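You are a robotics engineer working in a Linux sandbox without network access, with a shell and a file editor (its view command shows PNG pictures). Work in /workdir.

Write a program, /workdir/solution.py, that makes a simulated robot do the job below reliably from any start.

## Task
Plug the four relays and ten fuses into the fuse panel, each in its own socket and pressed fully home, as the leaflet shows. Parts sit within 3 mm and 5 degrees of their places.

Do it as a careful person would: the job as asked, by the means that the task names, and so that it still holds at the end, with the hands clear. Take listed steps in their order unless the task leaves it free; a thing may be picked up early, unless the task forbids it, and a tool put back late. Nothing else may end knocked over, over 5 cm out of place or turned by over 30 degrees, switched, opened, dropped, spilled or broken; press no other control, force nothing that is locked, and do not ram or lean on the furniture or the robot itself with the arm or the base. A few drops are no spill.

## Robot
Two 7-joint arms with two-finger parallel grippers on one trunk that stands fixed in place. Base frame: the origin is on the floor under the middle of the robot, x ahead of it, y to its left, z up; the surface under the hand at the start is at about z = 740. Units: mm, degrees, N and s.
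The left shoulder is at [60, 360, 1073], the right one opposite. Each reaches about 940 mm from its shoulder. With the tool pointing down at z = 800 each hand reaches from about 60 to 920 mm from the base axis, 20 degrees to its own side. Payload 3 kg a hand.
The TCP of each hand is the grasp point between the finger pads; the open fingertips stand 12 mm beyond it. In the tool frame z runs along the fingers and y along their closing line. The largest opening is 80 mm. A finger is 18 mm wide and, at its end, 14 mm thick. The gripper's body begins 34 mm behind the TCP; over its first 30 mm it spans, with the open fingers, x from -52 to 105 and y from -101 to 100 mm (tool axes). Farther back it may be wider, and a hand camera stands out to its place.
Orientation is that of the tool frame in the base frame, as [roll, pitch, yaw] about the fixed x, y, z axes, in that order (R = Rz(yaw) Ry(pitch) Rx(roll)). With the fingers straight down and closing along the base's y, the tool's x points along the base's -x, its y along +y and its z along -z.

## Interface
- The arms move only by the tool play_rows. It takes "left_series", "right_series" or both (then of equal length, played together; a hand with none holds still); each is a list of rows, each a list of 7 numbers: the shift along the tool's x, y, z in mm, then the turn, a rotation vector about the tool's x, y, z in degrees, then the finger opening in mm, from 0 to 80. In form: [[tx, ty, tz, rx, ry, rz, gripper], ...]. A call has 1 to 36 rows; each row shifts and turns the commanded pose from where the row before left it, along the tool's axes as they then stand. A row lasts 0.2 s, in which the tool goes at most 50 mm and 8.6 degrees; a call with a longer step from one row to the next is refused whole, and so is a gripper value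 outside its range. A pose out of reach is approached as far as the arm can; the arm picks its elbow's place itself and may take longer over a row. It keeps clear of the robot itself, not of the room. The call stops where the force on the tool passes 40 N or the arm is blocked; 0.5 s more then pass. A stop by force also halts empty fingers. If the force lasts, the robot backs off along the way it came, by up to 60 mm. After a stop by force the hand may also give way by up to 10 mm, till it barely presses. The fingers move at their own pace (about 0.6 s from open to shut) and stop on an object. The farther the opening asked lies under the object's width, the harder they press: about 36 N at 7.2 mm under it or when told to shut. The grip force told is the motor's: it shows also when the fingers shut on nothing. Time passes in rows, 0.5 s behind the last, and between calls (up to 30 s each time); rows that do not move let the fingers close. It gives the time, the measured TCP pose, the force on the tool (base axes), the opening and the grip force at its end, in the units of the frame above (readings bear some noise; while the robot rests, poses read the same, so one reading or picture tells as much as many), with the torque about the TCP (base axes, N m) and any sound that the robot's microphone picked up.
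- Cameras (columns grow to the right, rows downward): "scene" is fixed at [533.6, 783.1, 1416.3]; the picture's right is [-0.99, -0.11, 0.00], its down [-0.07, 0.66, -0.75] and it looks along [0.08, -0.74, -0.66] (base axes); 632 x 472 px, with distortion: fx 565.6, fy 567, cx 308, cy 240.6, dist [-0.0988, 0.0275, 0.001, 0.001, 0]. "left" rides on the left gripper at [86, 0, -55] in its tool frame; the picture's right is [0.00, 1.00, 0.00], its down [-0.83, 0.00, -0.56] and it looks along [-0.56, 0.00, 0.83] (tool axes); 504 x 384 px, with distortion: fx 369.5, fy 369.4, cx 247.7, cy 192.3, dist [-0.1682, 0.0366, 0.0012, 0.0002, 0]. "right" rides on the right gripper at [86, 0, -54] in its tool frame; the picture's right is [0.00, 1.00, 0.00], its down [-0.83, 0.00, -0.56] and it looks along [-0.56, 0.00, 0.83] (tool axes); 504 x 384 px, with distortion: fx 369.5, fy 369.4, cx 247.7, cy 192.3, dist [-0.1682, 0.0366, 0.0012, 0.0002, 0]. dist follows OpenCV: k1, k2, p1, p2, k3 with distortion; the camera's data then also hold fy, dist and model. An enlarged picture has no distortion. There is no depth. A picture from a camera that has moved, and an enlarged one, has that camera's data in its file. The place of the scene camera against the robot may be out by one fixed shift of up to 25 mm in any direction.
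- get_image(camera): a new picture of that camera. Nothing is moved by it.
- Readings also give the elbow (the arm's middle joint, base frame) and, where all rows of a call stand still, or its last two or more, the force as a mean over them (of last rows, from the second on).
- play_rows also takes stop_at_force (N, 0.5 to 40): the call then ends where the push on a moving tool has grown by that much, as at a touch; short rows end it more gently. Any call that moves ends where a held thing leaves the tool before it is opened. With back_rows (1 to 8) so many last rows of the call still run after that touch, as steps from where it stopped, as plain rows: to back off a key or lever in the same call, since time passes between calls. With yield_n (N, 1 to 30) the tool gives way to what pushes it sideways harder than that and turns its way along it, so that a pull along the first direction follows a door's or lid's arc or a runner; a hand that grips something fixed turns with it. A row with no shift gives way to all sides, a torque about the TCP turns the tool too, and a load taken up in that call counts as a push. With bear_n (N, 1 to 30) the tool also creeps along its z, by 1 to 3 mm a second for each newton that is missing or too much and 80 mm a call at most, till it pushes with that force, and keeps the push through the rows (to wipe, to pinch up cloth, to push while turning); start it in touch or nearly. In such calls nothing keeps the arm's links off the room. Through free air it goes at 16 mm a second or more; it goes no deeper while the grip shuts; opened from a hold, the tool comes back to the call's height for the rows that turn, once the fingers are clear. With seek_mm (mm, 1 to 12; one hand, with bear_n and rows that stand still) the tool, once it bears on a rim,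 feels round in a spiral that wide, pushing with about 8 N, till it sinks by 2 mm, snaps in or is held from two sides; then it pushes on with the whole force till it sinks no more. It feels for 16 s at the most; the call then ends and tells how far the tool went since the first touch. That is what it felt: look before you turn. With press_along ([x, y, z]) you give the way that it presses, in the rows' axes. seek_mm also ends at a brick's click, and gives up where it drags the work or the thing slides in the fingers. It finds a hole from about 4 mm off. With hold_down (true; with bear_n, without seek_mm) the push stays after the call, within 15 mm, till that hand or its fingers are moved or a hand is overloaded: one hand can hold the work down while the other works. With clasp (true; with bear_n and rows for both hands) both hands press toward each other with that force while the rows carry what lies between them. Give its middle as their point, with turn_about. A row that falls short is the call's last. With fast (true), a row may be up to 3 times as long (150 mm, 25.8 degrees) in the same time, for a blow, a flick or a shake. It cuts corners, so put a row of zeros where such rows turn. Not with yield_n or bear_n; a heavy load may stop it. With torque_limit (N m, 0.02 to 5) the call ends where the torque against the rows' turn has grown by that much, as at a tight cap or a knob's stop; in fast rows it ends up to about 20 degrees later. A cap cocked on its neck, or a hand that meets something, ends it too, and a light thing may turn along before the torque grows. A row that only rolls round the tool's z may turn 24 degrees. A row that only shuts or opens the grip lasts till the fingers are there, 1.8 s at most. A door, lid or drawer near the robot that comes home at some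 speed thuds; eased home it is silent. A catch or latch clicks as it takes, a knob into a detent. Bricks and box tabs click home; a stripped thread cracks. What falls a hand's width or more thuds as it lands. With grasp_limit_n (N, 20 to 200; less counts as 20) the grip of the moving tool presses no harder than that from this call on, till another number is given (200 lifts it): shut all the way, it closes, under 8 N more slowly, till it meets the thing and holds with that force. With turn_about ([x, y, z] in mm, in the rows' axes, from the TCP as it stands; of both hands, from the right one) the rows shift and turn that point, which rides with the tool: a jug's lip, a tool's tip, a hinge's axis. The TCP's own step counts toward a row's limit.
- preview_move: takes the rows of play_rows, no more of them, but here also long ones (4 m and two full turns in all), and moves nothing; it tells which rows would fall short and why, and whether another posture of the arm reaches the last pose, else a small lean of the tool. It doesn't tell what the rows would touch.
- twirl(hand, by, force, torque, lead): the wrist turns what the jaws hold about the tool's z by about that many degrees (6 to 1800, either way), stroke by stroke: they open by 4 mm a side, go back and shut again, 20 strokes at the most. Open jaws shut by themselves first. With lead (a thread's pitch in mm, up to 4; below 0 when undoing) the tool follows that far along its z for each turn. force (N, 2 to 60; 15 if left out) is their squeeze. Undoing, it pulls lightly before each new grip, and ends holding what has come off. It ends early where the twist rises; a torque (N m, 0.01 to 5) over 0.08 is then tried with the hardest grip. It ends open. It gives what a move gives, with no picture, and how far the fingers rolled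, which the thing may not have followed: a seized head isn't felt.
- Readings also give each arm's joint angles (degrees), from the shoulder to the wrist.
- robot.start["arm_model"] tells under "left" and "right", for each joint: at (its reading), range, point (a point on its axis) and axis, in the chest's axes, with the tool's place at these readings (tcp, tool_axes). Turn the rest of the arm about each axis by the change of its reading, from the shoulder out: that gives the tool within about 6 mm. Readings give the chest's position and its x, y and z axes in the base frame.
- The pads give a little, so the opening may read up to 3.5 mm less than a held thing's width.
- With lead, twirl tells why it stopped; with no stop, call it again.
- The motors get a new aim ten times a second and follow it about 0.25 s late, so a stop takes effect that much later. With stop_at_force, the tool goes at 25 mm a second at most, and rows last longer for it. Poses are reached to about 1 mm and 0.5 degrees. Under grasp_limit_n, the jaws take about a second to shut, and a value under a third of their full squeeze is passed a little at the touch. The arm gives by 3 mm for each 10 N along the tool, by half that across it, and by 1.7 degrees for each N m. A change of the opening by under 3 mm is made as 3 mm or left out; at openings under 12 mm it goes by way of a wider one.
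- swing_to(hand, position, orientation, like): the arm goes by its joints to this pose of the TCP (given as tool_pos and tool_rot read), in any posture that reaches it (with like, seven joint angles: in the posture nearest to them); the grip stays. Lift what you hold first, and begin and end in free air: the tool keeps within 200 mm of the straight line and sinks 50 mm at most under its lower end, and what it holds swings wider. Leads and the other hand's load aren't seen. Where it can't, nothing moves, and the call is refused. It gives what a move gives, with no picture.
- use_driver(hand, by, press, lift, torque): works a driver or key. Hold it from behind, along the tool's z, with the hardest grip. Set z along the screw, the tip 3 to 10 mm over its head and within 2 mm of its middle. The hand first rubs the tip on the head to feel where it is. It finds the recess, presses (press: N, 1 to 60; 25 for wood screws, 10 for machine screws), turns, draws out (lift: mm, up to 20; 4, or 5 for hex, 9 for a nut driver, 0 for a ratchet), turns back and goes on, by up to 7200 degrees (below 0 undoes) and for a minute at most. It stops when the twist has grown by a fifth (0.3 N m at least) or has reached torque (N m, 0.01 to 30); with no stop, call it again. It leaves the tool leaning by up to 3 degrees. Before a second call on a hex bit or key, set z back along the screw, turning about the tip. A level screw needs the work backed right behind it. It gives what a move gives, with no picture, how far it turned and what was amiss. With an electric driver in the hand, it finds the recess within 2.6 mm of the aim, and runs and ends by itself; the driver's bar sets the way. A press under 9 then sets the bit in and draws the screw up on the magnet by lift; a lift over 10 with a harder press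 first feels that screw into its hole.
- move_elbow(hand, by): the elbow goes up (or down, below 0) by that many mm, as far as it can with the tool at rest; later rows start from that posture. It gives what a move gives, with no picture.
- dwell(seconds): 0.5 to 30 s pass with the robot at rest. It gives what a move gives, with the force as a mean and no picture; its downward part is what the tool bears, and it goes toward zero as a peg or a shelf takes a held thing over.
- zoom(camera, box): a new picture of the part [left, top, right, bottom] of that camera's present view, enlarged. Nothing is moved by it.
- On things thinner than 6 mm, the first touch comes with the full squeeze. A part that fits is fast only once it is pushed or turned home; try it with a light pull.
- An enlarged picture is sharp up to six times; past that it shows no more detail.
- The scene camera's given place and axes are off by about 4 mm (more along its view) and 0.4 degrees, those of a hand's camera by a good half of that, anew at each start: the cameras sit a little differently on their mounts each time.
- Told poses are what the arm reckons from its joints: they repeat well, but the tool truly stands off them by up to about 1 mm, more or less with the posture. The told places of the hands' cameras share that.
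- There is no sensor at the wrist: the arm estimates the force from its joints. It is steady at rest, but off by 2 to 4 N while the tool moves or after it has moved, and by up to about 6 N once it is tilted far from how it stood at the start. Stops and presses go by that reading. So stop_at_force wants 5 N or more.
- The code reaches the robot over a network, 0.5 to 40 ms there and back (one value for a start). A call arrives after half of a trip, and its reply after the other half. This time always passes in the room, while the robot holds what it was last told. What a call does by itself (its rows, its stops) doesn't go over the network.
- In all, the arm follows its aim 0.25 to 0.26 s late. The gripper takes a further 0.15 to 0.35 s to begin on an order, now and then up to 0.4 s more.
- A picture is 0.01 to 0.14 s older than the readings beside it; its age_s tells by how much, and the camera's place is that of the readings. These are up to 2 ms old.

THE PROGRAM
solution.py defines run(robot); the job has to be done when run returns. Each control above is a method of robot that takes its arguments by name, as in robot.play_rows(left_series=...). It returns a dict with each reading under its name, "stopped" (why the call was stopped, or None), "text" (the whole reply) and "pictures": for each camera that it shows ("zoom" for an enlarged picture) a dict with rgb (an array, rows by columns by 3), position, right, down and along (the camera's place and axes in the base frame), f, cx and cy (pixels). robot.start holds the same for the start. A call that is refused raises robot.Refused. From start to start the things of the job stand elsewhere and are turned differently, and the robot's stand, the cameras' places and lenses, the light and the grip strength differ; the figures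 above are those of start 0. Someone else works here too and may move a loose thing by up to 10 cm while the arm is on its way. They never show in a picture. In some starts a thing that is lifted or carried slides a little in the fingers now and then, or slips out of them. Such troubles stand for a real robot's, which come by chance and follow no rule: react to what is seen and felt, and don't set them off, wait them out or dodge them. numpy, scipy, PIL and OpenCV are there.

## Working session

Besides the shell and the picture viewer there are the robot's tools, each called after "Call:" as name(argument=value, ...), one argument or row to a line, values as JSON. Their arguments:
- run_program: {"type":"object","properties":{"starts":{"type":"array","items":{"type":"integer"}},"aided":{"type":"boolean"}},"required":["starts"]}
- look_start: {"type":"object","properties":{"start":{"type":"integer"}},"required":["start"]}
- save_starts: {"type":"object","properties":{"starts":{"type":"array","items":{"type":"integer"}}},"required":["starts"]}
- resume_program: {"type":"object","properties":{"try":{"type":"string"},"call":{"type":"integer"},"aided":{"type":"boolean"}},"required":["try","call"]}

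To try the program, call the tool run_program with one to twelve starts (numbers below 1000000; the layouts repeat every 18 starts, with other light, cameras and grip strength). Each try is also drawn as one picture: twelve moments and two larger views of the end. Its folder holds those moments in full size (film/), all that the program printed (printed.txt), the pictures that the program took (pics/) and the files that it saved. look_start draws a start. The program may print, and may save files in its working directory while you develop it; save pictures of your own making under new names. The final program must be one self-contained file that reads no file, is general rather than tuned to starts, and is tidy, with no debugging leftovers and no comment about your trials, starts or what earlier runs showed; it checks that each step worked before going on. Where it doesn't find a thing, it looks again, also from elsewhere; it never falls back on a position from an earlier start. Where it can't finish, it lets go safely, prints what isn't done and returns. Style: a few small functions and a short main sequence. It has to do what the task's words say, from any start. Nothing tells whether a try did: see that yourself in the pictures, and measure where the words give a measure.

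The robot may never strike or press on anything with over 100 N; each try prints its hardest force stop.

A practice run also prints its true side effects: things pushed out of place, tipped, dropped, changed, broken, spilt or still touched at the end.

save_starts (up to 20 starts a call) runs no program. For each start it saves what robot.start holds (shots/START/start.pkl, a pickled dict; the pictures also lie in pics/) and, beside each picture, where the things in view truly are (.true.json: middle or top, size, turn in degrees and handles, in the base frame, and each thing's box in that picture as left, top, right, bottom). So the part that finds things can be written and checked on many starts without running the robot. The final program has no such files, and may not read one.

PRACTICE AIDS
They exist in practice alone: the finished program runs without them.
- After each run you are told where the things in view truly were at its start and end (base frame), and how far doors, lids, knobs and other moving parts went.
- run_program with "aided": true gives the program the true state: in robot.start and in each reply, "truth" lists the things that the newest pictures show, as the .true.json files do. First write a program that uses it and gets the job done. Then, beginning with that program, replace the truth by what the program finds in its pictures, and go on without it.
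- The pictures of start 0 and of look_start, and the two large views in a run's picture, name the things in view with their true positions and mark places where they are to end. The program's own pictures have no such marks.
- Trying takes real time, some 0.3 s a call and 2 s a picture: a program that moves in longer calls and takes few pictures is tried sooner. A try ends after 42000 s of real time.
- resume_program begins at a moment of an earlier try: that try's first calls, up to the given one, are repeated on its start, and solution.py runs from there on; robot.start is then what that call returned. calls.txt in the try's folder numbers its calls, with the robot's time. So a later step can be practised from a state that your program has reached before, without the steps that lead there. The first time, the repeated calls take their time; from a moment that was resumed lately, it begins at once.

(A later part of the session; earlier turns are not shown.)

```bash
cd /workdir; cat src/a_geo.py src/b_things.py src/c_see.py
```

```text
import copy
import itertools
from collections import namedtuple
from contextlib import suppress

import cv2
import numpy as np
from numpy.linalg import inv, norm
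from scipy.ndimage import gaussian_filter1d
from scipy.optimize import least_squares
from scipy.spatial.transform import Rotation


class Trouble(Exception):
    """A step did not work; the caller recovers and tries again."""


class Lost(Trouble):
    """A part is nowhere to be seen, or no hand gets at it."""


# ---------------------------------------------------------------- poses and boxes

UP = np.array([0.0, 0.0, 1.0])


def shift(x=0.0, y=0.0, z=0.0):
    pose = np.eye(4)
    pose[:3, 3] = x, y, z
    return pose


def turn(x=0.0, y=0.0, z=0.0):
    """A pose from a rotation vector in degrees."""
    pose = np.eye(4)
    pose[:3, :3] = Rotation.from_rotvec([x, y, z], degrees=True).as_matrix()
    return pose


def twist(six):
    return shift(*six[:3]) @ turn(*six[3:6])


def untwist(pose):
    return np.r_[pose[:3, 3], Rotation.from_matrix(pose[:3, :3]).as_rotvec(degrees=True)]


def apply(pose, points):
    return np.asarray(points, float) @ pose[:3, :3].T + pose[:3, 3]


def unit(vectors):
    return vectors / (norm(vectors, axis=-1, keepdims=True) + 1e-9)


def hand_pose(position, yaw, lean):
    """Fingers down and camera toward the robot, then leant (camera up) and turned."""
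    return shift(*position) @ turn(z=yaw) @ turn(y=lean + 180)


Box = namedtuple("Box", "pose half")


def box(x, y, z):
    """A box from its three (low, high) ranges."""
    low, high = np.array([x, y, z], float).T
    return Box(shift(*(low + high) / 2), (high - low) / 2)


def placed(pose, boxes):
    return [Box(pose @ b.pose, b.half) for b in boxes]


def gap(points, boxes):
    """The signed distance of each point from the nearest box."""
    least = np.full(points.shape[:-1], 1e3)
    for b in boxes:
        out = np.abs((points - b.pose[:3, 3]) @ b.pose[:3, :3]) - b.half
        least = np.minimum(least, norm(np.maximum(out, 0), axis=-1) + np.minimum(out.max(-1), 0))
    return least


def hidden(points, eye, boxes):
    """Which points have a box between them and the eye."""
    found = np.zeros((points - eye).shape[:-1], bool)
    for b in boxes:
        start = (points - b.pose[:3, 3]) @ b.pose[:3, :3]
        way = (eye - points) @ b.pose[:3, :3] + 1e-9
        one, two = (-b.half - start) / way, (b.half - start) / way
        enter, leave = np.minimum(one, two).max(-1), np.maximum(one, two).min(-1)
        found |= (enter < leave) & (leave > 0) & (enter < 1)
    return found


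class Chain:
    """The kinematics of one arm, for many postures at once."""

    def __init__(self, start, hand):
        model, chest = start["arm_model"][hand], np.array(start["chest position"])
        self.at, self.axes = np.array(model["at"]), unit(np.array(model["axis"]))
        self.low, self.high = np.array(model["range"]).T
        self.points = np.array(model["point"]) + chest
        self.tool = shift(*(np.array(model["tcp"]) + chest))
        self.tool[:3, :3] = Rotation.from_matrix(np.array(model["tool_axes"]).T).as_matrix()
        self.crosses = np.cross(np.eye(3), self.axes[:, None])

    def forward(self, joints):
        """The joints' points and axes, and the tool's pose."""
        angles = np.radians(joints - self.at)[..., None, None]
        turns = np.eye(3) + np.sin(angles) * self.crosses + (1 - np.cos(angles)) * (self.crosses @ self.crosses)
        steps = np.tile(np.eye(4), (len(joints), 7, 1, 1))
        steps[..., :3, :3] = turns
        steps[..., :3, 3] = self.points - (turns @ self.points[..., None])[..., 0]
        for k in range(1, 7):
            steps[:, k] = steps[:, k - 1] @ steps[:, k]
        points = (steps[..., :3, :3] @ self.points[..., None])[..., 0] + steps[..., :3, 3]
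        return points, (steps[..., :3, :3] @ self.axes[..., None])[..., 0], steps[:, 6] @ self.tool

    def strain(self, joints):
        """Per joint: a cost that rises near its limits, and the slope of that cost."""
        room = np.stack([joints - self.low, self.high - joints])
        near = np.exp(-room / 12)
        off = (joints - [0, 0, 0, 100, 0, 70, 0]) / [150, 120, 90, 200, 120, 400, 600]
        slope = (near[1] - near[0]) / 3 + 2 * off / [150, 120, 90, 200, 120, 400, 600]
        return 4 * near.sum(0) + off ** 2, slope

    def solve(self, goals, seeds, rounds=45):
        """Postures that put the tool at the goals, and their cost (inf where there is none)."""
        joints = np.array(seeds, float)
        for left in range(rounds, -1, -1):
            points, axes, tools = self.forward(joints)
            askew = Rotation.from_matrix(goals[:, :3, :3] @ tools[:, :3, :3].transpose(0, 2, 1)).as_rotvec()
            error = np.hstack([(goals[:, :3, 3] - tools[:, :3, 3]) / 300, askew])
            if left == 0:
                break
            rates = np.concatenate([np.cross(axes, tools[:, None, :3, 3] - points) / 300, axes], 2)
            back = rates @ inv(rates.transpose(0, 2, 1) @ rates + 1e-3 * np.eye(6))
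            ease = -np.clip(10 * self.strain(joints)[1], -0.3, 0.3) * (left > 6)
            step = ease + (back @ (error - (ease[:, None] @ rates)[:, 0])[..., None])[..., 0]
            step /= np.maximum(1, np.abs(step).max(1, keepdims=True) / 0.5)
            joints = np.clip(joints + np.degrees(step), self.low + 3, self.high - 3)
        return joints, np.where(norm(error, axis=1) < 2e-3, self.strain(joints)[0].sum(1), np.inf)


# ---------------------------------------------------------------- the things of the job
# Panel frame: origin in the middle of its top, x toward the relay row, z up.
# Part frame: origin under the body, x across the pins, z from the pins to the head,
# so that a part which is home has the pose of its socket.

PANEL_HEIGHT = 50.0
PANEL_EDGE = -60.0
HOUSING = [box((-60, 60), (-115, 115), (-44, 0)), box((-63.5, 63.5), (-118.5, 118.5), (-44, -3))]
PLATE = [box((-80, 80), (-145, 145), (-50, -44))]
TABLE = [box((-385, 440), (-690, 2000), (-250, -50))]
WALLS = [box((-2000, 2000), (-1000, -735), (-800, 2000)), box((435, 1000), (-2000, 2000), (-800, 2000))]
CABLE_LINE = np.array([(60, 0, -26), (97, -1, -28), (113, -9, -32), (125, -28, -36), (130, -92, -40)], float)
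LEAFLET = [Box(shift(69, 0, 131) @ turn(y=26.8), np.array([4.0, 218, 150])), box((0, 193), (-218, 218), (0, 4))]
HOLDERS = [box((-60, 60), (-80, 80), (0, 18)), box((-60, 60), (-60, 60), (0, 18))]


def tube(line, radius):
    pieces = []
    for a, b in zip(line, line[1:]):
        pose = shift(*(a + b) / 2)
        across = unit(np.cross(UP, b - a))
        pose[:3, :3] = np.c_[unit(b - a), across, np.cross(unit(b - a), across)]
        pieces.append(Box(pose, np.array([norm(b - a) / 2 + 1, radius, radius])))
    return pieces


CABLE = tube(CABLE_LINE[:2], 10.5) + tube(CABLE_LINE[1:], 9.5)


def edge_samples(b, rounding, spacing, trim):
    """Rows of: a point of a box's edge, the normals of its two faces, and its rounding."""
    rows, half = [], b.half - rounding
    for along, one, two in ((0, 1, 2), (1, 2, 0), (2, 0, 1)):
        reach = b.half[along] - trim
        steps = np.linspace(-reach, reach, int(2 * reach / spacing) + 2) if reach > 0.3 else []
        for s1, s2, step in itertools.product((-1, 1), (-1, 1), steps):
            n1, n2 = s1 * np.eye(3)[one], s2 * np.eye(3)[two]
            rows.append(np.r_[b.pose[:3, 3] + (n1 + n2) * half + step * np.eye(3)[along], n1, n2, rounding])
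    return np.array(rows)


class Shape:
    """A kind of part: the boxes of its body and pins, and sample points along their edges."""

    def __init__(self, body, pins, rounding, spacing, turns):
        self.body, self.pins, self.turns = body, pins, turns
        self.boxes = body + pins
        self.width, self.thickness = 2 * np.max([b.half for b in body], 0)[:2]
        self.height, self.pin = body[-1].pose[2, 3] + body[-1].half[2], 2 * pins[0].half[2]
        self.middle = np.array([0, 0, self.height / 2])
        self.radius = norm([self.width, self.thickness, self.height + self.pin]) / 2
        plastic = np.vstack([edge_samples(b, rounding, spacing, rounding + 0.5) for b in body])
        metal = np.vstack([edge_samples(b, 0, spacing * 0.6, 1.3) for b in pins])
        metal = metal[metal[:, 2] < -0.5]
        self.edges, self.rim = np.vstack([plastic, metal]), 2 * (self.width + self.height) / spacing
        self.metal = np.arange(len(self.edges)) >= len(plastic)


def pin(x, y, wide, thick, long):
    return box((x - wide / 2, x + wide / 2), (y - thick / 2, y + thick / 2), (-long, 0))


def fuse(width, thickness, height, pitch, blade, spacing):
    w, t, neck = width / 2, thickness / 2, height - 2.3
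    body = [box((0.4 - w, w - 0.4), (0.27 - t, t - 0.27), (0, neck)), box((-w, w), (-t, t), (neck, height))]
    return Shape(body, [pin(x, 0, *blade) for x in (-pitch / 2, pitch / 2)], 0.3, spacing, (0, 180))


RELAY = Shape([box((-13.95, 13.95), (-13.95, 13.95), (0, 24.9))],
              [pin(8, 0, 0.8, 6.4, 11), pin(-8, 0, 6.4, 0.8, 11), pin(0, 8.4, 6.4, 0.8, 11), pin(0, -8.4, 6.4, 0.8, 11)],
              1.15, 2.2, (0,))
MAXI = fuse(28.9, 8.7, 21.45, 16.5, (8.1, 0.8, 12.5), 2.0)
BLADE = fuse(18.9, 5.3, 12.4, 9.3, (5.3, 0.65, 6.8), 1.3)


class Part:
    def __init__(self, colour, kind, shape, socket):
        self.name, self.colour, self.shape, self.socket = f"{colour} {kind}", colour, shape, socket


def row(kind, shape, colours, x, y, pitch):
    return [Part(colour, kind, shape, shift(x, y - k * pitch)) for k, colour in enumerate(colours.split())]


# The leaflet's steps 2, 3 and 4, each from left to right.
STEPS = [row("relay", RELAY, "black green grey yellow", 34, 78, 52),
         row("maxi fuse", MAXI, "blue orange green red", -24, 92, 26),
         row("blade fuse", BLADE, "yellow red green brown blue purple", -24, -18, 16.5)]
PARTS = sum(STEPS, [])


def socket_frames():
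    """Points along the white frames printed round the sockets, and the lines' directions."""
    points, ways = [], []
    for part, side in itertools.product(PARTS, (-1, 1)):
        x, y = part.shape.width / 2 + 1.8, part.shape.thickness / 2 + 1.8
        along_x = [(t, side * y, 0) for t in np.linspace(2 - x, x - 2, 9)]
        along_y = [(side * x, t, 0) for t in np.linspace(2 - y, y - 2, int(y / 2) + 2)]
        points += list(apply(part.socket, along_x + along_y))
        ways += [(1, 0, 0)] * len(along_x) + [(0, 1, 0)] * len(along_y)
    return np.array(points), np.array(ways, float)


PRINT, PRINT_WAYS = socket_frames()


def finger_boxes(opening):
    """The fingers as the hand's camera sees them, in the tool frame."""
    w = opening / 2
    return [box((-x, x), sorted((s * (w + a), s * (w + b))), z) for s in (-1, 1)
            for x, a, b, z in ((9.5, -0.5, 15, (-7, 12.5)), (11.5, 6, 29, (-40, -6)))]


# ---------------------------------------------------------------- pictures and model fitting

# Hues as log(red / green) and log(green / blue); greys as ranges of log brightness against the table's wood.
HUES = {"wood": (0.13, 0.205), "green": (-0.78, 0.62), "yellow": (0.15, 1.25), "blue": (-0.62, -0.56),
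        "orange": (0.59, 1.05), "red": (1.2, 0.14), "brown": (0.43, 0.42), "purple": (0.46, -0.69)}
DEPTHS = {"wood": (0.9, 1.1), "brown": (0.75, 1.3), "orange": (0.75, 1.6)}
GREYS = {"black": (-3, -0.15), "grey": (-0.65, 0.45), "metal": (-0.55, 3), "white": (-0.3, 3), "plain": (-3, 0.45)}


class View:
    """An undistorted picture of a hand's camera, with the poses of camera and tool."""

    def __init__(self, picture, arm):
        self.rgb, self.f = picture["rgb"], picture["f"]
        self.centre = np.array([picture["cx"], picture["cy"]]) - 0.5
        self.tool, self.pose = arm.pose, arm.pose @ arm.lens
        self.fingers = placed(self.tool, finger_boxes(arm.width))
        self.develop(arm.cast)

    def develop(self, cast):
        """The maps of tone, hue and light against the wood's; burnt is what an overexposed picture has bleached."""
        self.tone = np.log(cv2.GaussianBlur(self.rgb.astype(np.float32), (0, 0), 0.8) + 25)
        smooth = cv2.GaussianBlur(self.rgb.astype(np.float32), (0, 0), 0.7)
        self.clipped = smooth.max(2) > 247
        self.burnt = self.clipped & (smooth.min(2) > 190)
        self.burnt &= self.burnt.mean() > 0.2
        logs = np.log(smooth + 12)
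        self.chroma, light = -np.diff(logs, axis=2) - np.float32(cast), logs.mean(2)
        wood = (likeness(self, "wood") > 0.5) | self.burnt
        self.light = np.where(self.burnt, 1, light - (np.median(light[wood]) if wood.mean() > 0.05 else 5.2))

    @property
    def eye(self):
        return self.pose[:3, 3]

    def nudged(self, pixels):
        other = copy.copy(self)
        other.centre = self.centre + pixels
        return other

    def project(self, points):
        local = (points - self.eye) @ self.pose[:3, :3]
        return self.centre + self.f * local[..., :2] / np.maximum(local[..., 2:], 1)

    def on_level(self, pixels, z):
        """Where the pixels' rays meet a level plane."""
        rays = ((pixels - self.centre) / self.f) @ self.pose[:3, :2].T + self.pose[:3, 2]
        return self.eye + rays * ((z - self.eye[2]) / np.minimum(rays[..., 2:], -1e-3))

    def scale(self, point):
        """Pixels for a millimetre at that point."""
        return self.f / max((point - self.eye) @ self.pose[:3, 2], 1)

    def inside(self, pixels, margin=3):
        return ((pixels > margin) & (pixels < np.array(self.rgb.shape[1::-1]) - 1 - margin)).all(-1)

    def sees(self, points, blockers):
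        return self.inside(self.project(points)) & ~hidden(points, self.eye, blockers + self.fingers)

    def normals(self, points, ways):
        along = unit(self.project(points + 0.1 * ways) - self.project(points))
        return along[:, ::-1] * [-1, 1]


def likeness(view, colour):
    """For each pixel, from 0 to 1, how much it looks like that colour; "blank" is where there is no print."""
    if colour == "blank":
        lines = cv2.morphologyEx(view.light, cv2.MORPH_TOPHAT, np.ones((7, 7)))
        return np.clip(1.5 - cv2.dilate(lines, np.ones((5, 5))) / 0.15, 0, 1)
    if colour in HUES:
        hue = np.float32(HUES[colour])
        depth = np.clip(view.chroma @ hue / (hue @ hue), *DEPTHS.get(colour, (0.45, 1.6)))[..., None]
        return np.exp(-(norm(view.chroma - depth * hue, axis=2) / (0.07 + 0.16 * norm(hue) * depth[..., 0])) ** 4)
    plain = np.clip(2.2 - 13 * (view.chroma @ unit(np.float32(HUES["wood"]))), 0, 1) * (norm(view.chroma, axis=2) < 0.3)
    low, high = GREYS[colour]
    return plain * np.clip(np.minimum(view.light - low, high - view.light) / 0.2 + 0.5, 0, 1)


def camera_pose(picture):
    pose = shift(*picture["position"])
    pose[:3, :3] = Rotation.from_matrix(np.c_[picture["right"], picture["down"], picture["along"]]).as_matrix()
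    return pose


def sample(image, pixels):
    image, pixels = np.asarray(image, np.float32), np.ascontiguousarray(pixels, np.float32)
    return cv2.remap(image, pixels, None, cv2.INTER_LINEAR, borderMode=cv2.BORDER_REPLICATE)


Match = namedtuple("Match", "view points normals pixels weights")


def match_lines(view, points, normals, reach, ridge):
    """Search across model lines for the picture's bright lines (ridge) or edges."""
    pixels, count = view.project(points), int(max(reach, 2) * 2) + 5
    steps = np.arange(-count, count + 1) * 0.5
    profile = sample(view.tone, pixels[:, None] + steps[:, None] * normals[:, None])
    if ridge:
        line = gaussian_filter1d(profile.mean(2), max(1.0, 0.5 * view.scale(points.mean(0))), axis=1)
        strength = line - np.percentile(line, 20, axis=1, keepdims=True)
    else:
        profile = np.exp(profile)
        strength = 4 * norm(gaussian_filter1d(profile / profile.mean(1, keepdims=True), 1.0, axis=1, order=1), axis=2)
    peaks = (strength[:, 1:-1] >= strength[:, :-2]) & (strength[:, 1:-1] > strength[:, 2:])
    appeal = peaks * np.sqrt(np.abs(strength[:, 1:-1])) * np.exp(-0.7 * (steps[1:-1] / max(reach, 2)) ** 2)
    rows, best = np.arange(len(points)), appeal.argmax(1) + 1
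    before, top, after = (strength[rows, best + k] for k in (-1, 0, 1))
    found = steps[best] + np.clip(0.25 * (after - before) / (2 * top - before - after + 1e-6), -0.25, 0.25)
    weights = np.clip((top - 0.04) / 0.12, 0, 1) * peaks.any(1)
    return Match(view, points, normals, pixels + found[:, None] * normals, weights)


def misses(match):
    """How many pixels each matched model point lies off its line in the picture."""
    return ((match.pixels - match.view.project(match.points)) * match.normals).sum(1)


def best_step(matches, pivot, slack, gone, tolerance):
    """The twist about the pivot, and each view's nudge, that fit the matches best; slack bounds gone plus step."""
    rows, errors, weights = [], [], []
    for k, m in enumerate(matches):
        if m:
            pull = np.stack([((m.view.project(m.points + 0.01 * e) - m.view.project(m.points)) * m.normals).sum(1)
                             for e in np.eye(3)], 1) / 0.01
            nudge = np.kron(np.eye(len(matches))[k], m.normals * m.view.scale(pivot))
            grain = max(tolerance * m.view.scale(pivot), 0.4)
            rows.append(np.hstack([pull, np.radians(np.cross(m.points - pivot, pull)), nudge]) / grain)
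            errors.append(misses(m) / grain)
            weights.append(m.weights)
    rows, errors, weights = np.vstack(rows), np.concatenate(errors), np.concatenate(weights)
    step, stiffness = np.zeros(len(slack)), 1 / np.square(slack)
    for _ in range(5):
        weighted = rows.T * weights / (1 + (errors - rows @ step) ** 2)
        step = np.linalg.solve(weighted @ rows + np.diag(stiffness), weighted @ errors - stiffness * gone)
    return step


def fit(matcher, views, guess, pivot, reaches, slack):
    """Draw a pose to the views' lines over ever shorter reaches (mm). Several views may disagree a little."""
    slack = np.r_[slack, np.full(2 * len(views), 0.7 if len(views) > 1 else 1e-3)]
    pose, gone = guess, np.zeros(len(slack))
    for reach in reaches + reaches[-1:]:
        here = apply(pose, pivot)
        matches = [matcher(view.nudged(by * view.scale(here)), pose, reach) for view, by in zip(views, gone[6:].reshape(-1, 2))]
        if not any(matches):
            break
        step = best_step(matches, here, slack, gone, reach / 4)
        pose, gone = shift(*here) @ twist(step) @ shift(*-here) @ pose, gone + step
    return pose, [m for m in matches if m]


def agreement(matches, tolerance):
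    """The share of the visible model points that have a line of the picture within so many mm."""
    hits = [m.weights * (np.abs(misses(m)) < max(1, tolerance * m.view.scale(m.points.mean(0)))) for m in matches]
    return np.concatenate(hits).mean() if hits else 0.0


def outline(shape, pose, view, blockers):
    """A part's visible edge points, their normals in the picture, and which are on its contour."""
    points = apply(pose, shape.edges[:, :3])
    one, two = shape.edges[:, 3:6] @ pose[:3, :3].T, shape.edges[:, 6:9] @ pose[:3, :3].T
    rays, ways = view.eye - points, np.cross(one, two)
    faces = ((one * rays).sum(1) > 0).astype(int) + ((two * rays).sum(1) > 0)
    out = unit(np.cross(ways, rays))
    out *= np.sign((out * (one + two)).sum(1))[:, None]
    points = points + shape.edges[:, 9:] * np.where(faces[:, None] == 1, out, unit(one + two))
    keep = (faces == 1) | (faces == 2) & ~shape.metal
    keep[keep] = view.sees(points[keep], blockers)
    keep[keep] = ~hidden((points + (0.15 + shape.edges[:, 9:] / 2) * unit(one + two))[keep], view.eye, placed(pose, shape.boxes))
    normals = view.normals(points[keep], ways[keep])
    normals *= np.sign(((view.project(points + out) - view.project(points))[keep] * normals).sum(1) + 1e-9)[:, None]
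    return points[keep], normals, (faces == 1)[keep], shape.metal[keep]


def fit_part(shape, views, guess, blockers, slack, reaches=(3, 3, 2, 2, 1.5, 1, 0.7, 0.5), pivot=None):
    """A part's pose by its contour, and the share of the contour that the views confirm."""
    def matcher(view, pose, reach):
        points, normals, contour, _ = outline(shape, pose, view, blockers)
        if contour.sum() >= 6:
            return match_lines(view, points[contour], normals[contour], reach * view.scale(pose[:3, 3]), False)

    pose, matches = fit(matcher, views, guess, shape.middle if pivot is None else pivot, reaches, slack)
    return pose, agreement(matches, 0.4)


def fit_panel(view, guess, blockers, slack=(3, 3, 3, 0.3, 0.3, 1), reaches=(2, 2, 1.5, 1, 0.8)):
    """The panel's pose by its print, and how many of the print's points the view confirms."""
    def matcher(view, pose, reach):
        points = apply(pose, PRINT)
        seen = view.sees(points + 0.5 * UP, blockers)
        if seen.sum() >= 12:
            normals = view.normals(points[seen], PRINT_WAYS[seen] @ pose[:3, :3].T)
            return match_lines(view, points[seen], normals, reach * view.scale(points[seen].mean(0)), True)

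    pose, matches = fit(matcher, [view], guess, apply(inv(guess), view.on_level(view.centre, guess[2, 3])), reaches, slack)
    return pose, agreement(matches, 0.5), sum(len(m.points) for m in matches)


def level_grid(centre, reach, step):
    """A square of points on the centre's level, indexed by x and y."""
    steps = np.arange(-reach, reach + step / 2, step)
    return centre + np.stack(np.meshgrid(steps, steps, [0.0], indexing="ij"), -1)[:, :, 0]


def best_places(image, grid, pattern, yaws, count):
    """The poses at which a pattern fits best on an image of the grid, with their scores."""
    size, places = len(pattern), []
    image = np.pad(image.astype(np.float32), size // 2)
    for yaw in yaws:
        turned = cv2.warpAffine(pattern.astype(np.float32), cv2.getRotationMatrix2D((size // 2,) * 2, yaw, 1), (size, size))
        score = cv2.matchTemplate(image, turned, cv2.TM_CCORR) / pattern[pattern > 0].sum()
        peaks = np.argwhere((score == cv2.dilate(score, np.ones((7, 7)))) & (score >= 0.6 * score.max()))
        places += [(score[i, j], shift(*grid[i, j]) @ turn(z=yaw)) for i, j in peaks[:200]]
    return sorted(places, key=lambda place: -place[0])[:count]


def find_panel(view, z):
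    """The panel's pose by its print, and how well that fits."""
    grid = level_grid(view.on_level(view.centre, z), 260, 1)
    grey = cv2.GaussianBlur(view.tone.mean(2), (0, 0), 0.3 * view.scale(grid[260, 260]))
    flat = sample(grey, view.project(grid))
    lines = np.minimum(cv2.morphologyEx(flat, cv2.MORPH_TOPHAT, np.ones((4, 4))), 0.15) * view.inside(view.project(grid))
    pattern = np.zeros((241, 241))
    pattern[tuple(np.round(PRINT[:, :2] + 120).astype(int).T)] = 1
    pattern = cv2.GaussianBlur(pattern, (0, 0), 1.3) - cv2.GaussianBlur(pattern, (0, 0), 3)
    tries = []
    for _, guess in best_places(lines, grid, pattern, np.arange(-30, 31, 2.0), 8):
        pose, share, count = fit_panel(view, guess, [], (9, 9, 9, 0.3, 0.3, 5), (3, 3, 2, 2, 1.5, 1))
        tries.append((pose, share * min(1, count / (0.7 * len(PRINT)))))
    return max(tries, key=lambda found: found[1])


def find_fingers(view, opening):
    """Where the camera sees the point between its own fingers, by the seams of their dark tips (camera frame)."""
    seam = np.array([(8.55, opening / 2 + 9.55, z) for z in np.linspace(-3, 6, 10)]
                    + [(x, opening / 2 + 7.7, -6.1) for x in np.linspace(-5.5, 5.5, 10)])
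    seam, best = np.vstack([seam, seam * [1, -1, 1]]), np.zeros(3)
    for step in (1.0, 0.4, 0.1):
        offsets = best + step * np.array(list(itertools.product(range(-8, 9), repeat=3)))
        contrast = sum(np.sign(out) * sample(view.tone.mean(2), view.project(apply(
            view.tool, seam + offsets[:, None] + out * np.sign(seam * [0, 1, 0])))) for out in (-1, -0.4, 0.4, 1))
        best = offsets[contrast.sum(1).argmax()]
    return apply(inv(view.pose) @ view.tool, best)


def calibrate(views, panel, fingers, lens):
    """The camera's true pose on the tool and the panel's pose, from the fingers and a panel of known height."""
    fits = [(view, *find_panel(view, panel[2, 3])) for view in views]
    seen = [(view.tool, inv(view.pose) @ fit_panel(view, pose, [], (4, 4, 4, 1.5, 1.5, 1), (1.5, 1, 0.8, 0.6))[0])
            for view, pose, quality in fits if quality > 0.6]
    if len(seen) < 2:
        raise Trouble("the panel's print is not clear")

    def residuals(guess):
        camera, pose = lens @ twist(guess[:6]), panel @ twist(guess[6:])
        errors = [untwist(inv(pose) @ tool @ camera @ local) / [0.5, 0.5, 0.5, 0.1, 0.1, 0.1] for tool, local in seen]
        return np.concatenate(errors + [apply(camera, fingers) / 0.15,
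                                        guess / [3, 3, 4, 0.3, 0.3, 0.3, 20, 20, 0.3, 0.02, 0.02, 5]])

    best = least_squares(residuals, np.zeros(12), loss="soft_l1").x
    return lens @ twist(best[:6]), panel @ twist(best[6:])
```

```bash
cd /workdir; cat src/d_locate.py src/f_arm.py
```

```text
# ---------------------------------------------------------------- a part's pose from close pictures

class Clues:
    """Small maps of a view: edge strength in eight directions, then likeness to the part's colour and to metal."""

    PAD = 40

    def __init__(self, view, part, near, blockers, fineness):
        self.view, self.shape, self.blockers = view, part.shape, blockers
        self.zoom = min(1.0, fineness / view.scale(near))
        down, right = np.gradient(self.shrunk(view.tone), axis=(0, 1))
        total = np.sqrt((down ** 2 + right ** 2).sum(2)) + 1e-6
        maps = []
        for angle in np.arange(8) * np.pi / 8:
            across = norm(right * np.cos(angle) + down * np.sin(angle), axis=2)
            maps.append(cv2.GaussianBlur(np.tanh(across / 0.06) * (across / total) ** 6, (0, 0), 0.6))
        maps += [self.shrunk(likeness(view, colour)) for colour in (part.colour, "metal")]
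        self.maps = np.pad(np.float32(maps), [(0, 0), (self.PAD,) * 2, (self.PAD,) * 2])

    def shrunk(self, image):
        return cv2.resize(image, None, fx=self.zoom, fy=self.zoom, interpolation=cv2.INTER_AREA)

    def scores(self, pose, offsets):
        """How well the maps bear out the part at this pose, moved by each of the offsets."""
        points, normals, contour, metal = outline(self.shape, pose, self.view, self.blockers)
        middle = apply(pose, self.shape.middle)
        pixels, outward = self.view.project(points), normals * self.view.scale(middle)
        rim, pins = contour & ~metal, contour & metal
        ways = np.round(np.arctan2(normals[:, 1], normals[:, 0]) / (np.pi / 8)).astype(int) % 8
        probes = [(rim, 0, ways, 1.0), (pins, 0, ways, 0.7), (~contour, 0, ways, 0.3), (rim, -1.2, 8, 0.6), (rim, 1.2, 8, -0.5),
                  (pins, -0.4, 9, 0.3), (pins, 1.0, 9, -0.3)]
        spots = np.vstack([(pixels + out * outward)[which] for which, out, _, _ in probes])
        layers = np.concatenate([np.broadcast_to(layer, len(pixels))[which] for which, _, layer, _ in probes])
        weights = np.concatenate([np.full(which.sum(), weight, np.float32) for which, _, _, weight in probes])
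        moves = np.round((self.view.project(middle + offsets) - self.view.project(middle)) * self.zoom).astype(int)
        moves, back = np.unique(np.clip(moves, 9 - self.PAD, self.PAD - 9) @ [1, self.maps.shape[2]], return_inverse=True)
        x, y = (np.round((spots + 0.5) * self.zoom - 0.5).astype(int) + self.PAD).T
        cells = np.ravel_multi_index((layers, y, x), self.maps.shape, mode="clip")
        found = weights @ self.maps.take(cells[:, None] + moves, mode="clip") - 0.4 * weights[layers < 8].sum()
        return found[back] / self.shape.rim


def lying(shape, tilt=0):
    """The poses of a part on the level z = 0 with its middle over the origin: on its sides (tilted so far), its head, its pins."""
    sides = [turn(y=90 + tilt) @ turn(z=roll) for roll in (90, 0, 270, 180)[:4 // len(shape.turns)]]
    rests = [rest @ shift(*-shape.middle) for rest in sides + [turn(x=180), np.eye(4)]]
    return [shift(z=-lowest(shape, rest)) @ rest for rest in rests]


def lowest(shape, pose):
    return min((b.pose[2, 3] - np.abs(b.pose[2, :3]) @ b.half) for b in placed(pose, shape.boxes))


def turned(pose, middle, rotation):
    """A part's pose, turned about its middle by a rotation vector of the base frame."""
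    point = apply(pose, middle)
    return shift(*point) @ turn(*rotation) @ shift(*-point) @ pose


def locate(part, views, foot, floor, blockers):
    """The pose of a part that lies about the point foot: its score, the share of its contour that is seen, and the pose."""
    shape, step = part.shape, part.shape.radius / 16
    coarse, fine = ([Clues(view, part, foot, blockers, fineness) for view in views] for fineness in (1.1 / step, 2.5))
    play = level_grid(np.zeros(3), 1.2, 0.4).reshape(-1, 3)

    def likeliest(poses, reach, rises):
        offsets = (level_grid(np.zeros(3), reach * step, step)[..., None, :] + np.outer(rises, UP)).reshape(-1, 3)
        scores = np.array([sum(clues.scores(pose, offsets) for clues in coarse) for pose in poses]) - 0.002 * np.abs(offsets[:, 2])
        return [shift(*offsets[scores[k].argmax()]) @ poses[k] for k in np.argsort(-scores.max(1))[:6]]

    def refined(guess, tilt):
        pose, share = fit_part(shape, views, guess, blockers, (3, 3, 1.5, tilt, tilt, 6))
        leaning = np.abs(pose[2, :3]).max() < 0.999
        return np.mean([clues.scores(pose, play).max() for clues in fine]) - 0.06 * leaning, share, pose

    rests = [shift(*foot) @ turn(z=yaw) @ rest for rest in lying(shape) for yaw in range(0, 360, 9)]
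    rests = likeliest(rests, 13, [rise for rise in (-6, -3, 0, 3, 6) if foot[2] + rise > floor - 1])
    fits = [refined(guess, tilt) for guess in rests for tilt in (0.02, 5)]
    best = max(fits, key=lambda found: found[0])[2]
    twins = [best @ shift(*shape.middle) @ turn(*flip) @ turn(z=roll) @ shift(*-shape.middle)
             for flip in ((0, 0, 0), (180, 0, 0)) for roll in (0, 90, 180, 270)[:1 if len(shape.turns) > 1 else 4]]
    leans = [turn(z=way)[:3, 0] * angle for way in range(0, 360, 45) for angle in (12, 25)]
    leaning = likeliest([turned(twin, shape.middle, lean) for twin in twins for lean in leans], 3, (-3, -1.5, 0, 1.5, 3))
    fits += [refined(guess, tilt) for guess in twins for tilt in (0.02, 5)] + [refined(guess, 5) for guess in leaning]
    return max(fits, key=lambda found: found[0])


def relocate(part, view, pose, blockers, reach, turns):
    """A part's pose by one view, on the level of an expected pose and within reach of it or of its turned twins."""
    middle = apply(pose, part.shape.middle)
    clues = Clues(view, part, middle, blockers, 25 / reach)
    offsets = level_grid(np.zeros(3), reach, reach / 25).reshape(-1, 3)
    guesses = []
    for rotation in turns:
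        guess = turned(pose, part.shape.middle, rotation)
        scores = clues.scores(guess, offsets) - 0.004 * norm(offsets, axis=1) - 0.002 * norm(rotation)
        guesses.append((scores.max(), shift(*offsets[scores.argmax()]) @ guess))
    return max(guesses, key=lambda guess: guess[0])[::-1]


# ---------------------------------------------------------------- the arms

def ball_grid(xs, ys, zs, radius):
    return np.array([(*p, radius) for p in itertools.product(xs, ys, zs)], float)


# Balls (x, y, z, radius) that fill the gripper's body, its block, its camera and the wrist.
HAND = np.vstack([ball_grid((-9, 9), np.linspace(-91, 91, 11), (-45, -60, -85), 11),
                  ball_grid((-46, -34), (-12, 0, 12), (-51, -63, -75), 7),
                  ball_grid((89,), (-6, 6), (-65,), 18), ball_grid((45, 65), (0,), (-85,), 14),
                  ball_grid((0,), (0,), (-135, -170), 46), ball_grid((0,), (-75, 75), (-120,), 28)])
FINGER = np.vstack([ball_grid((-7, -2.4, 2.4, 7), (2, 7, 12.4), (9, 4, -3), 2), ball_grid((-5, 0, 5), (2, 7, 12.4), (10,), 2),
                    ball_grid((-5, 5), (13,), (-11,), 5), ball_grid((-5, 5), (20,), (-20, -30), 6.5)])
SEEDS = np.array([[a, 25, -a / 3, 110, b, 60, c] for a, b in ((10, 0), (60, 20), (50, -125), (10, 120))
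                  for c in (-160, -50, 70)], float)
HOME = np.array([-9, -28, 0, 140, 0, 68, -9], float)


def finger_balls(opening):
    one = FINGER + [0, opening / 2, 0, 0]
    return np.vstack([one, one * [1, -1, 1, 1]])


def room(tools, balls, boxes):
    """For each tool pose, the least distance of the balls that ride with it from the boxes."""
    points = balls[:, :3] @ tools[:, :3, :3].transpose(0, 2, 1) + tools[:, None, :3, 3]
    return (gap(points, boxes) - balls[:, 3]).min(1)


class Arm:
    """An arm with gripper and camera: aim is its commanded pose, pose the measured one, hold that of a part in the tool frame."""

    def __init__(self, robot, hand):
        self.robot, self.hand, self.chain = robot, hand, Chain(robot.start, hand)
        self.side = 1 if hand == "left" else -1
        self.read(robot.start)
        self.aim, self.opening, self.hold = self.pose, 80.0, None
        self.optics = robot.start["pictures"][hand]
        self.lens, self.cast, self.dazzled = inv(self.pose) @ camera_pose(self.optics), np.zeros(2), False

    def ask(self, control, **arguments):
        try:
            return getattr(self.robot, control)(**arguments)
        except self.robot.Refused as refusal:
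            raise Trouble(str(refusal)) from refusal

    def read(self, reply):
        self.pose = shift(*reply[self.hand + "_tool_pos"])
        self.pose[:3, :3] = Rotation.from_euler("xyz", reply[self.hand + "_tool_rot"], degrees=True).as_matrix()
        self.joints = np.array(reply[self.hand + "_joint angles"])
        self.force = np.array(reply[self.hand + "_contact_force"])
        self.width, self.stopped = reply[self.hand + "_grip_width"], reply["stopped"]
        self.heard = reply.get("heard")

    def rows(self, goal, step):
        """Rows that take the aim to the goal; the robot reads them in tenths."""
        start, change = self.aim, untwist(inv(self.aim) @ goal)
        count = max(1, int(np.ceil(max(norm(change[:3]) / step, norm(change[3:]) / min(8, step)))))
        for k in range(1, count + 1):
            row = np.round(untwist(inv(self.aim) @ start @ twist(change * k / count)), 1)
            self.aim = self.aim @ twist(row)
            yield [*row.tolist(), self.opening]

    def line(self, *goals, step=30.0, **options):
        """Straight moves through the goals; False where a force stopped them."""
        way = unit(goals[-1][:3, 3] - ((self.aim,) + goals)[-2][:3, 3])
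        rows = [row for goal in goals for row in self.rows(goal, step)]
        for first in range(0, len(rows), 36):
            self.read(self.ask("play_rows", **{self.hand + "_series": rows[first:first + 36]}, **options))
            if self.stopped:
                touched = shift(*way * ((self.pose[:3, 3] - self.aim[:3, 3]) @ way)) @ self.aim
                self.aim = touched if options else self.pose
                break
        off = untwist(inv(self.aim) @ self.pose)
        if norm(off[:3]) > 3 + 1.2 * norm(self.force) or norm(off[3:]) > 4 + 0.2 * norm(self.force):
            self.aim = self.pose
        return not self.stopped

    def grip(self, opening):
        self.opening = float(np.clip(opening, 0, 80))
        self.line(self.aim)

    def touch(self, goal, force=6.0, step=2.0):
        """Feel toward the goal; True where something was met."""
        return not self.line(goal, step=step, stop_at_force=force)

    def room(self, joints, boxes):
        """For each posture, the least distance of the arm's links and the gripper's body from the boxes."""
        points, _, tools = self.chain.forward(joints)
        links = np.stack([points[:, 3] + t * (points[:, 4] - points[:, 3]) for t in (0, 0.35, 0.7, 1)]
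                         + [points[:, 6] - 110 * tools[:, :3, 2]], 1)
        arm = (gap(links, boxes) - [85, 70, 75, 90, 62]).min(1)
        return np.minimum(arm, room(tools, HAND, boxes))

    def postures(self, goals, boxes):
        """The easiest posture for each goal that keeps the arm off the boxes, and its cost."""
        seeds = np.vstack([SEEDS, self.joints])
        joints, cost = self.chain.solve(np.repeat(goals, len(seeds), 0), np.tile(seeds, (len(goals), 1)))
        fine = np.isfinite(cost)
        if fine.any():
            cost[fine] += np.where(self.room(joints[fine], boxes) > 2, 0, np.inf)
        cost = (cost + np.abs(joints - self.joints).max(1) / 300).reshape(len(goals), -1)
        best = cost.argmin(1)
        return joints.reshape(len(goals), -1, 7)[np.arange(len(goals)), best], cost.min(1)

    def clear(self, start, end, boxes):
        """Whether the joints can go straight from one posture to the other."""
        joints = np.linspace(start, end, 8 + int(np.abs(end - start).max() / 3))
        tips = np.vstack([finger_balls(self.opening)[::3], [0, 0, 15, 22 * (self.hold is not None)]])
        free = np.minimum(self.room(joints, boxes), room(self.chain.forward(joints)[2], tips, boxes))
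        return free.min() > min(25, free[[0, -1]].min() - 3)

    def route(self, joints, boxes):
        """The postures by way of which the arm gets to this one, rising where it has to."""
        ends = np.array([self.joints, joints])
        ways = [[]]
        for rise in (50, 120, 220):
            raised, cost = self.chain.solve(shift(-rise / 2, 0, rise) @ self.chain.forward(ends)[2], ends)
            raised = list(raised[np.isfinite(cost)])
            ways += [[one] for one in raised] + [raised]
        for way in ways + [[HOME], raised[:1] + [HOME] + raised[1:]]:
            path = [self.joints, *way, joints]
            if all(self.clear(a, b, boxes) for a, b in zip(path, path[1:])):
                return path[1:]
        raise Trouble("no free way for the arm")

    def swing(self, joints, goal=None):
        """One move by the joints: in halves where the tool would stray far from a straight line, by rows where it is refused."""
        tools = self.chain.forward(np.linspace(self.joints, joints, 9))[2]
        stray = tools[:, :3, 3] - np.linspace(tools[0, :3, 3], tools[-1, :3, 3], 9)
        if norm(stray, axis=1).max() > 140 or tools[:, 2, 3].min() < tools[[0, -1], 2, 3].min() - 30:
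            self.swing((self.joints + joints) / 2)
            return self.swing(joints, goal)
        goal = tools[-1] if goal is None else goal
        angles = Rotation.from_matrix(goal[:3, :3]).as_euler("xyz", degrees=True)
        try:
            self.read(self.ask("swing_to", hand=self.hand, position=goal[:3, 3].tolist(), orientation=angles.tolist(),
                               like=joints.tolist()))
            self.aim = self.pose if self.stopped else goal
        except Trouble as e:
            log("REFUSED", self.hand, str(e), self.joints, joints, untwist(self.pose), untwist(goal))
            self.line(*tools[1:-1], goal)
            log("  after", self.joints, untwist(inv(goal) @ self.pose), self.stopped)
        if self.stopped or norm(untwist(inv(goal) @ self.pose)) > 6:
            log("STOPPED", self.hand, self.stopped, self.joints, joints, untwist(self.pose), untwist(goal), self.force)
            raise Trouble("the arm was stopped on its way")

    def travel(self, joints, boxes, goal=None):
        *way, last = self.route(joints, boxes)
        for posture in way:
            self.swing(posture)
        self.swing(last, goal)

    def go(self, goals, boxes, dislike=0.0):
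        """Travel to the easiest of the goals and give its number."""
        joints, cost = self.postures(np.array(goals), boxes)
        best = np.argmin(cost + dislike)
        if not np.isfinite((cost + dislike)[best]):
            raise Trouble("out of reach")
        self.travel(joints[best], boxes, goals[best])
        return best

    def approach(self, start, end, boxes):
        """Travel to a pose in the posture that suits the end of the straight move from there."""
        joints, cost = self.postures(end[None], boxes)
        joints, more = self.chain.solve(start[None], joints, 20)
        if not np.isfinite(cost + more):
            raise Trouble("out of reach")
        self.travel(joints[0], boxes, start)

    def view_from_above(self, point, distance, boxes, yaws=range(-180, 180, 30), liked=30, unlike=None):
        """Take the camera to where it looks down on the point past the boxes, if need be far from another view's eye."""
        choices = np.array(list(itertools.product(yaws, (42, 30, 18, 6, -6))))
        goals = np.array([self.eye_on(point, distance, yaw, lean) for yaw, lean in choices])
        eyes, around = (goals @ self.lens)[:, :3, 3], point + [(x, y, 0) for x in (-14, 0, 14) for y in (-14, 0, 14)]
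        dislike = 6 * hidden(around, eyes[:, None], boxes).mean(1) + np.abs(liked - choices[:, 1]) / 20
        if unlike is not None:
            dislike += 5 * np.exp(-(2.5 * norm(eyes - unlike.eye, axis=1) / distance) ** 2)
        dislike[room(goals, finger_balls(self.opening), boxes) < 15] = np.inf
        self.go(goals, boxes, dislike)

    def eye_on(self, point, distance, yaw, lean):
        """The tool pose that has the point in the middle of the picture."""
        tool = hand_pose((0, 0, 0), yaw, lean)
        return shift(*(point - apply(tool @ self.lens, [0, 0, distance]))) @ tool

    def look(self, point=None, span=None):
        """A picture: the whole view, or a span of so many mm round a point."""
        size = np.array(self.optics["rgb"].shape[1::-1], float)
        middle, half = size / 2, size / 2
        if point is not None:
            local = apply(inv(self.pose @ self.lens), point)
            flat = local[:2] / max(local[2], 1)
            bend = 1 + self.optics["dist"][0] * flat @ flat + self.optics["dist"][1] * (flat @ flat) ** 2
            half = half * np.clip(self.optics["f"] * span / max(local[2], 1) / size[1], 1 / 6, 1)
            middle = np.clip(self.optics["f"] * flat * bend + [self.optics["cx"], self.optics["cy"]], half, size - half)
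        frame = np.round(np.r_[middle - half, middle + half]).astype(int).tolist()
        return View(self.ask("zoom", camera=self.hand, box=frame)["pictures"]["zoom"], self)
```

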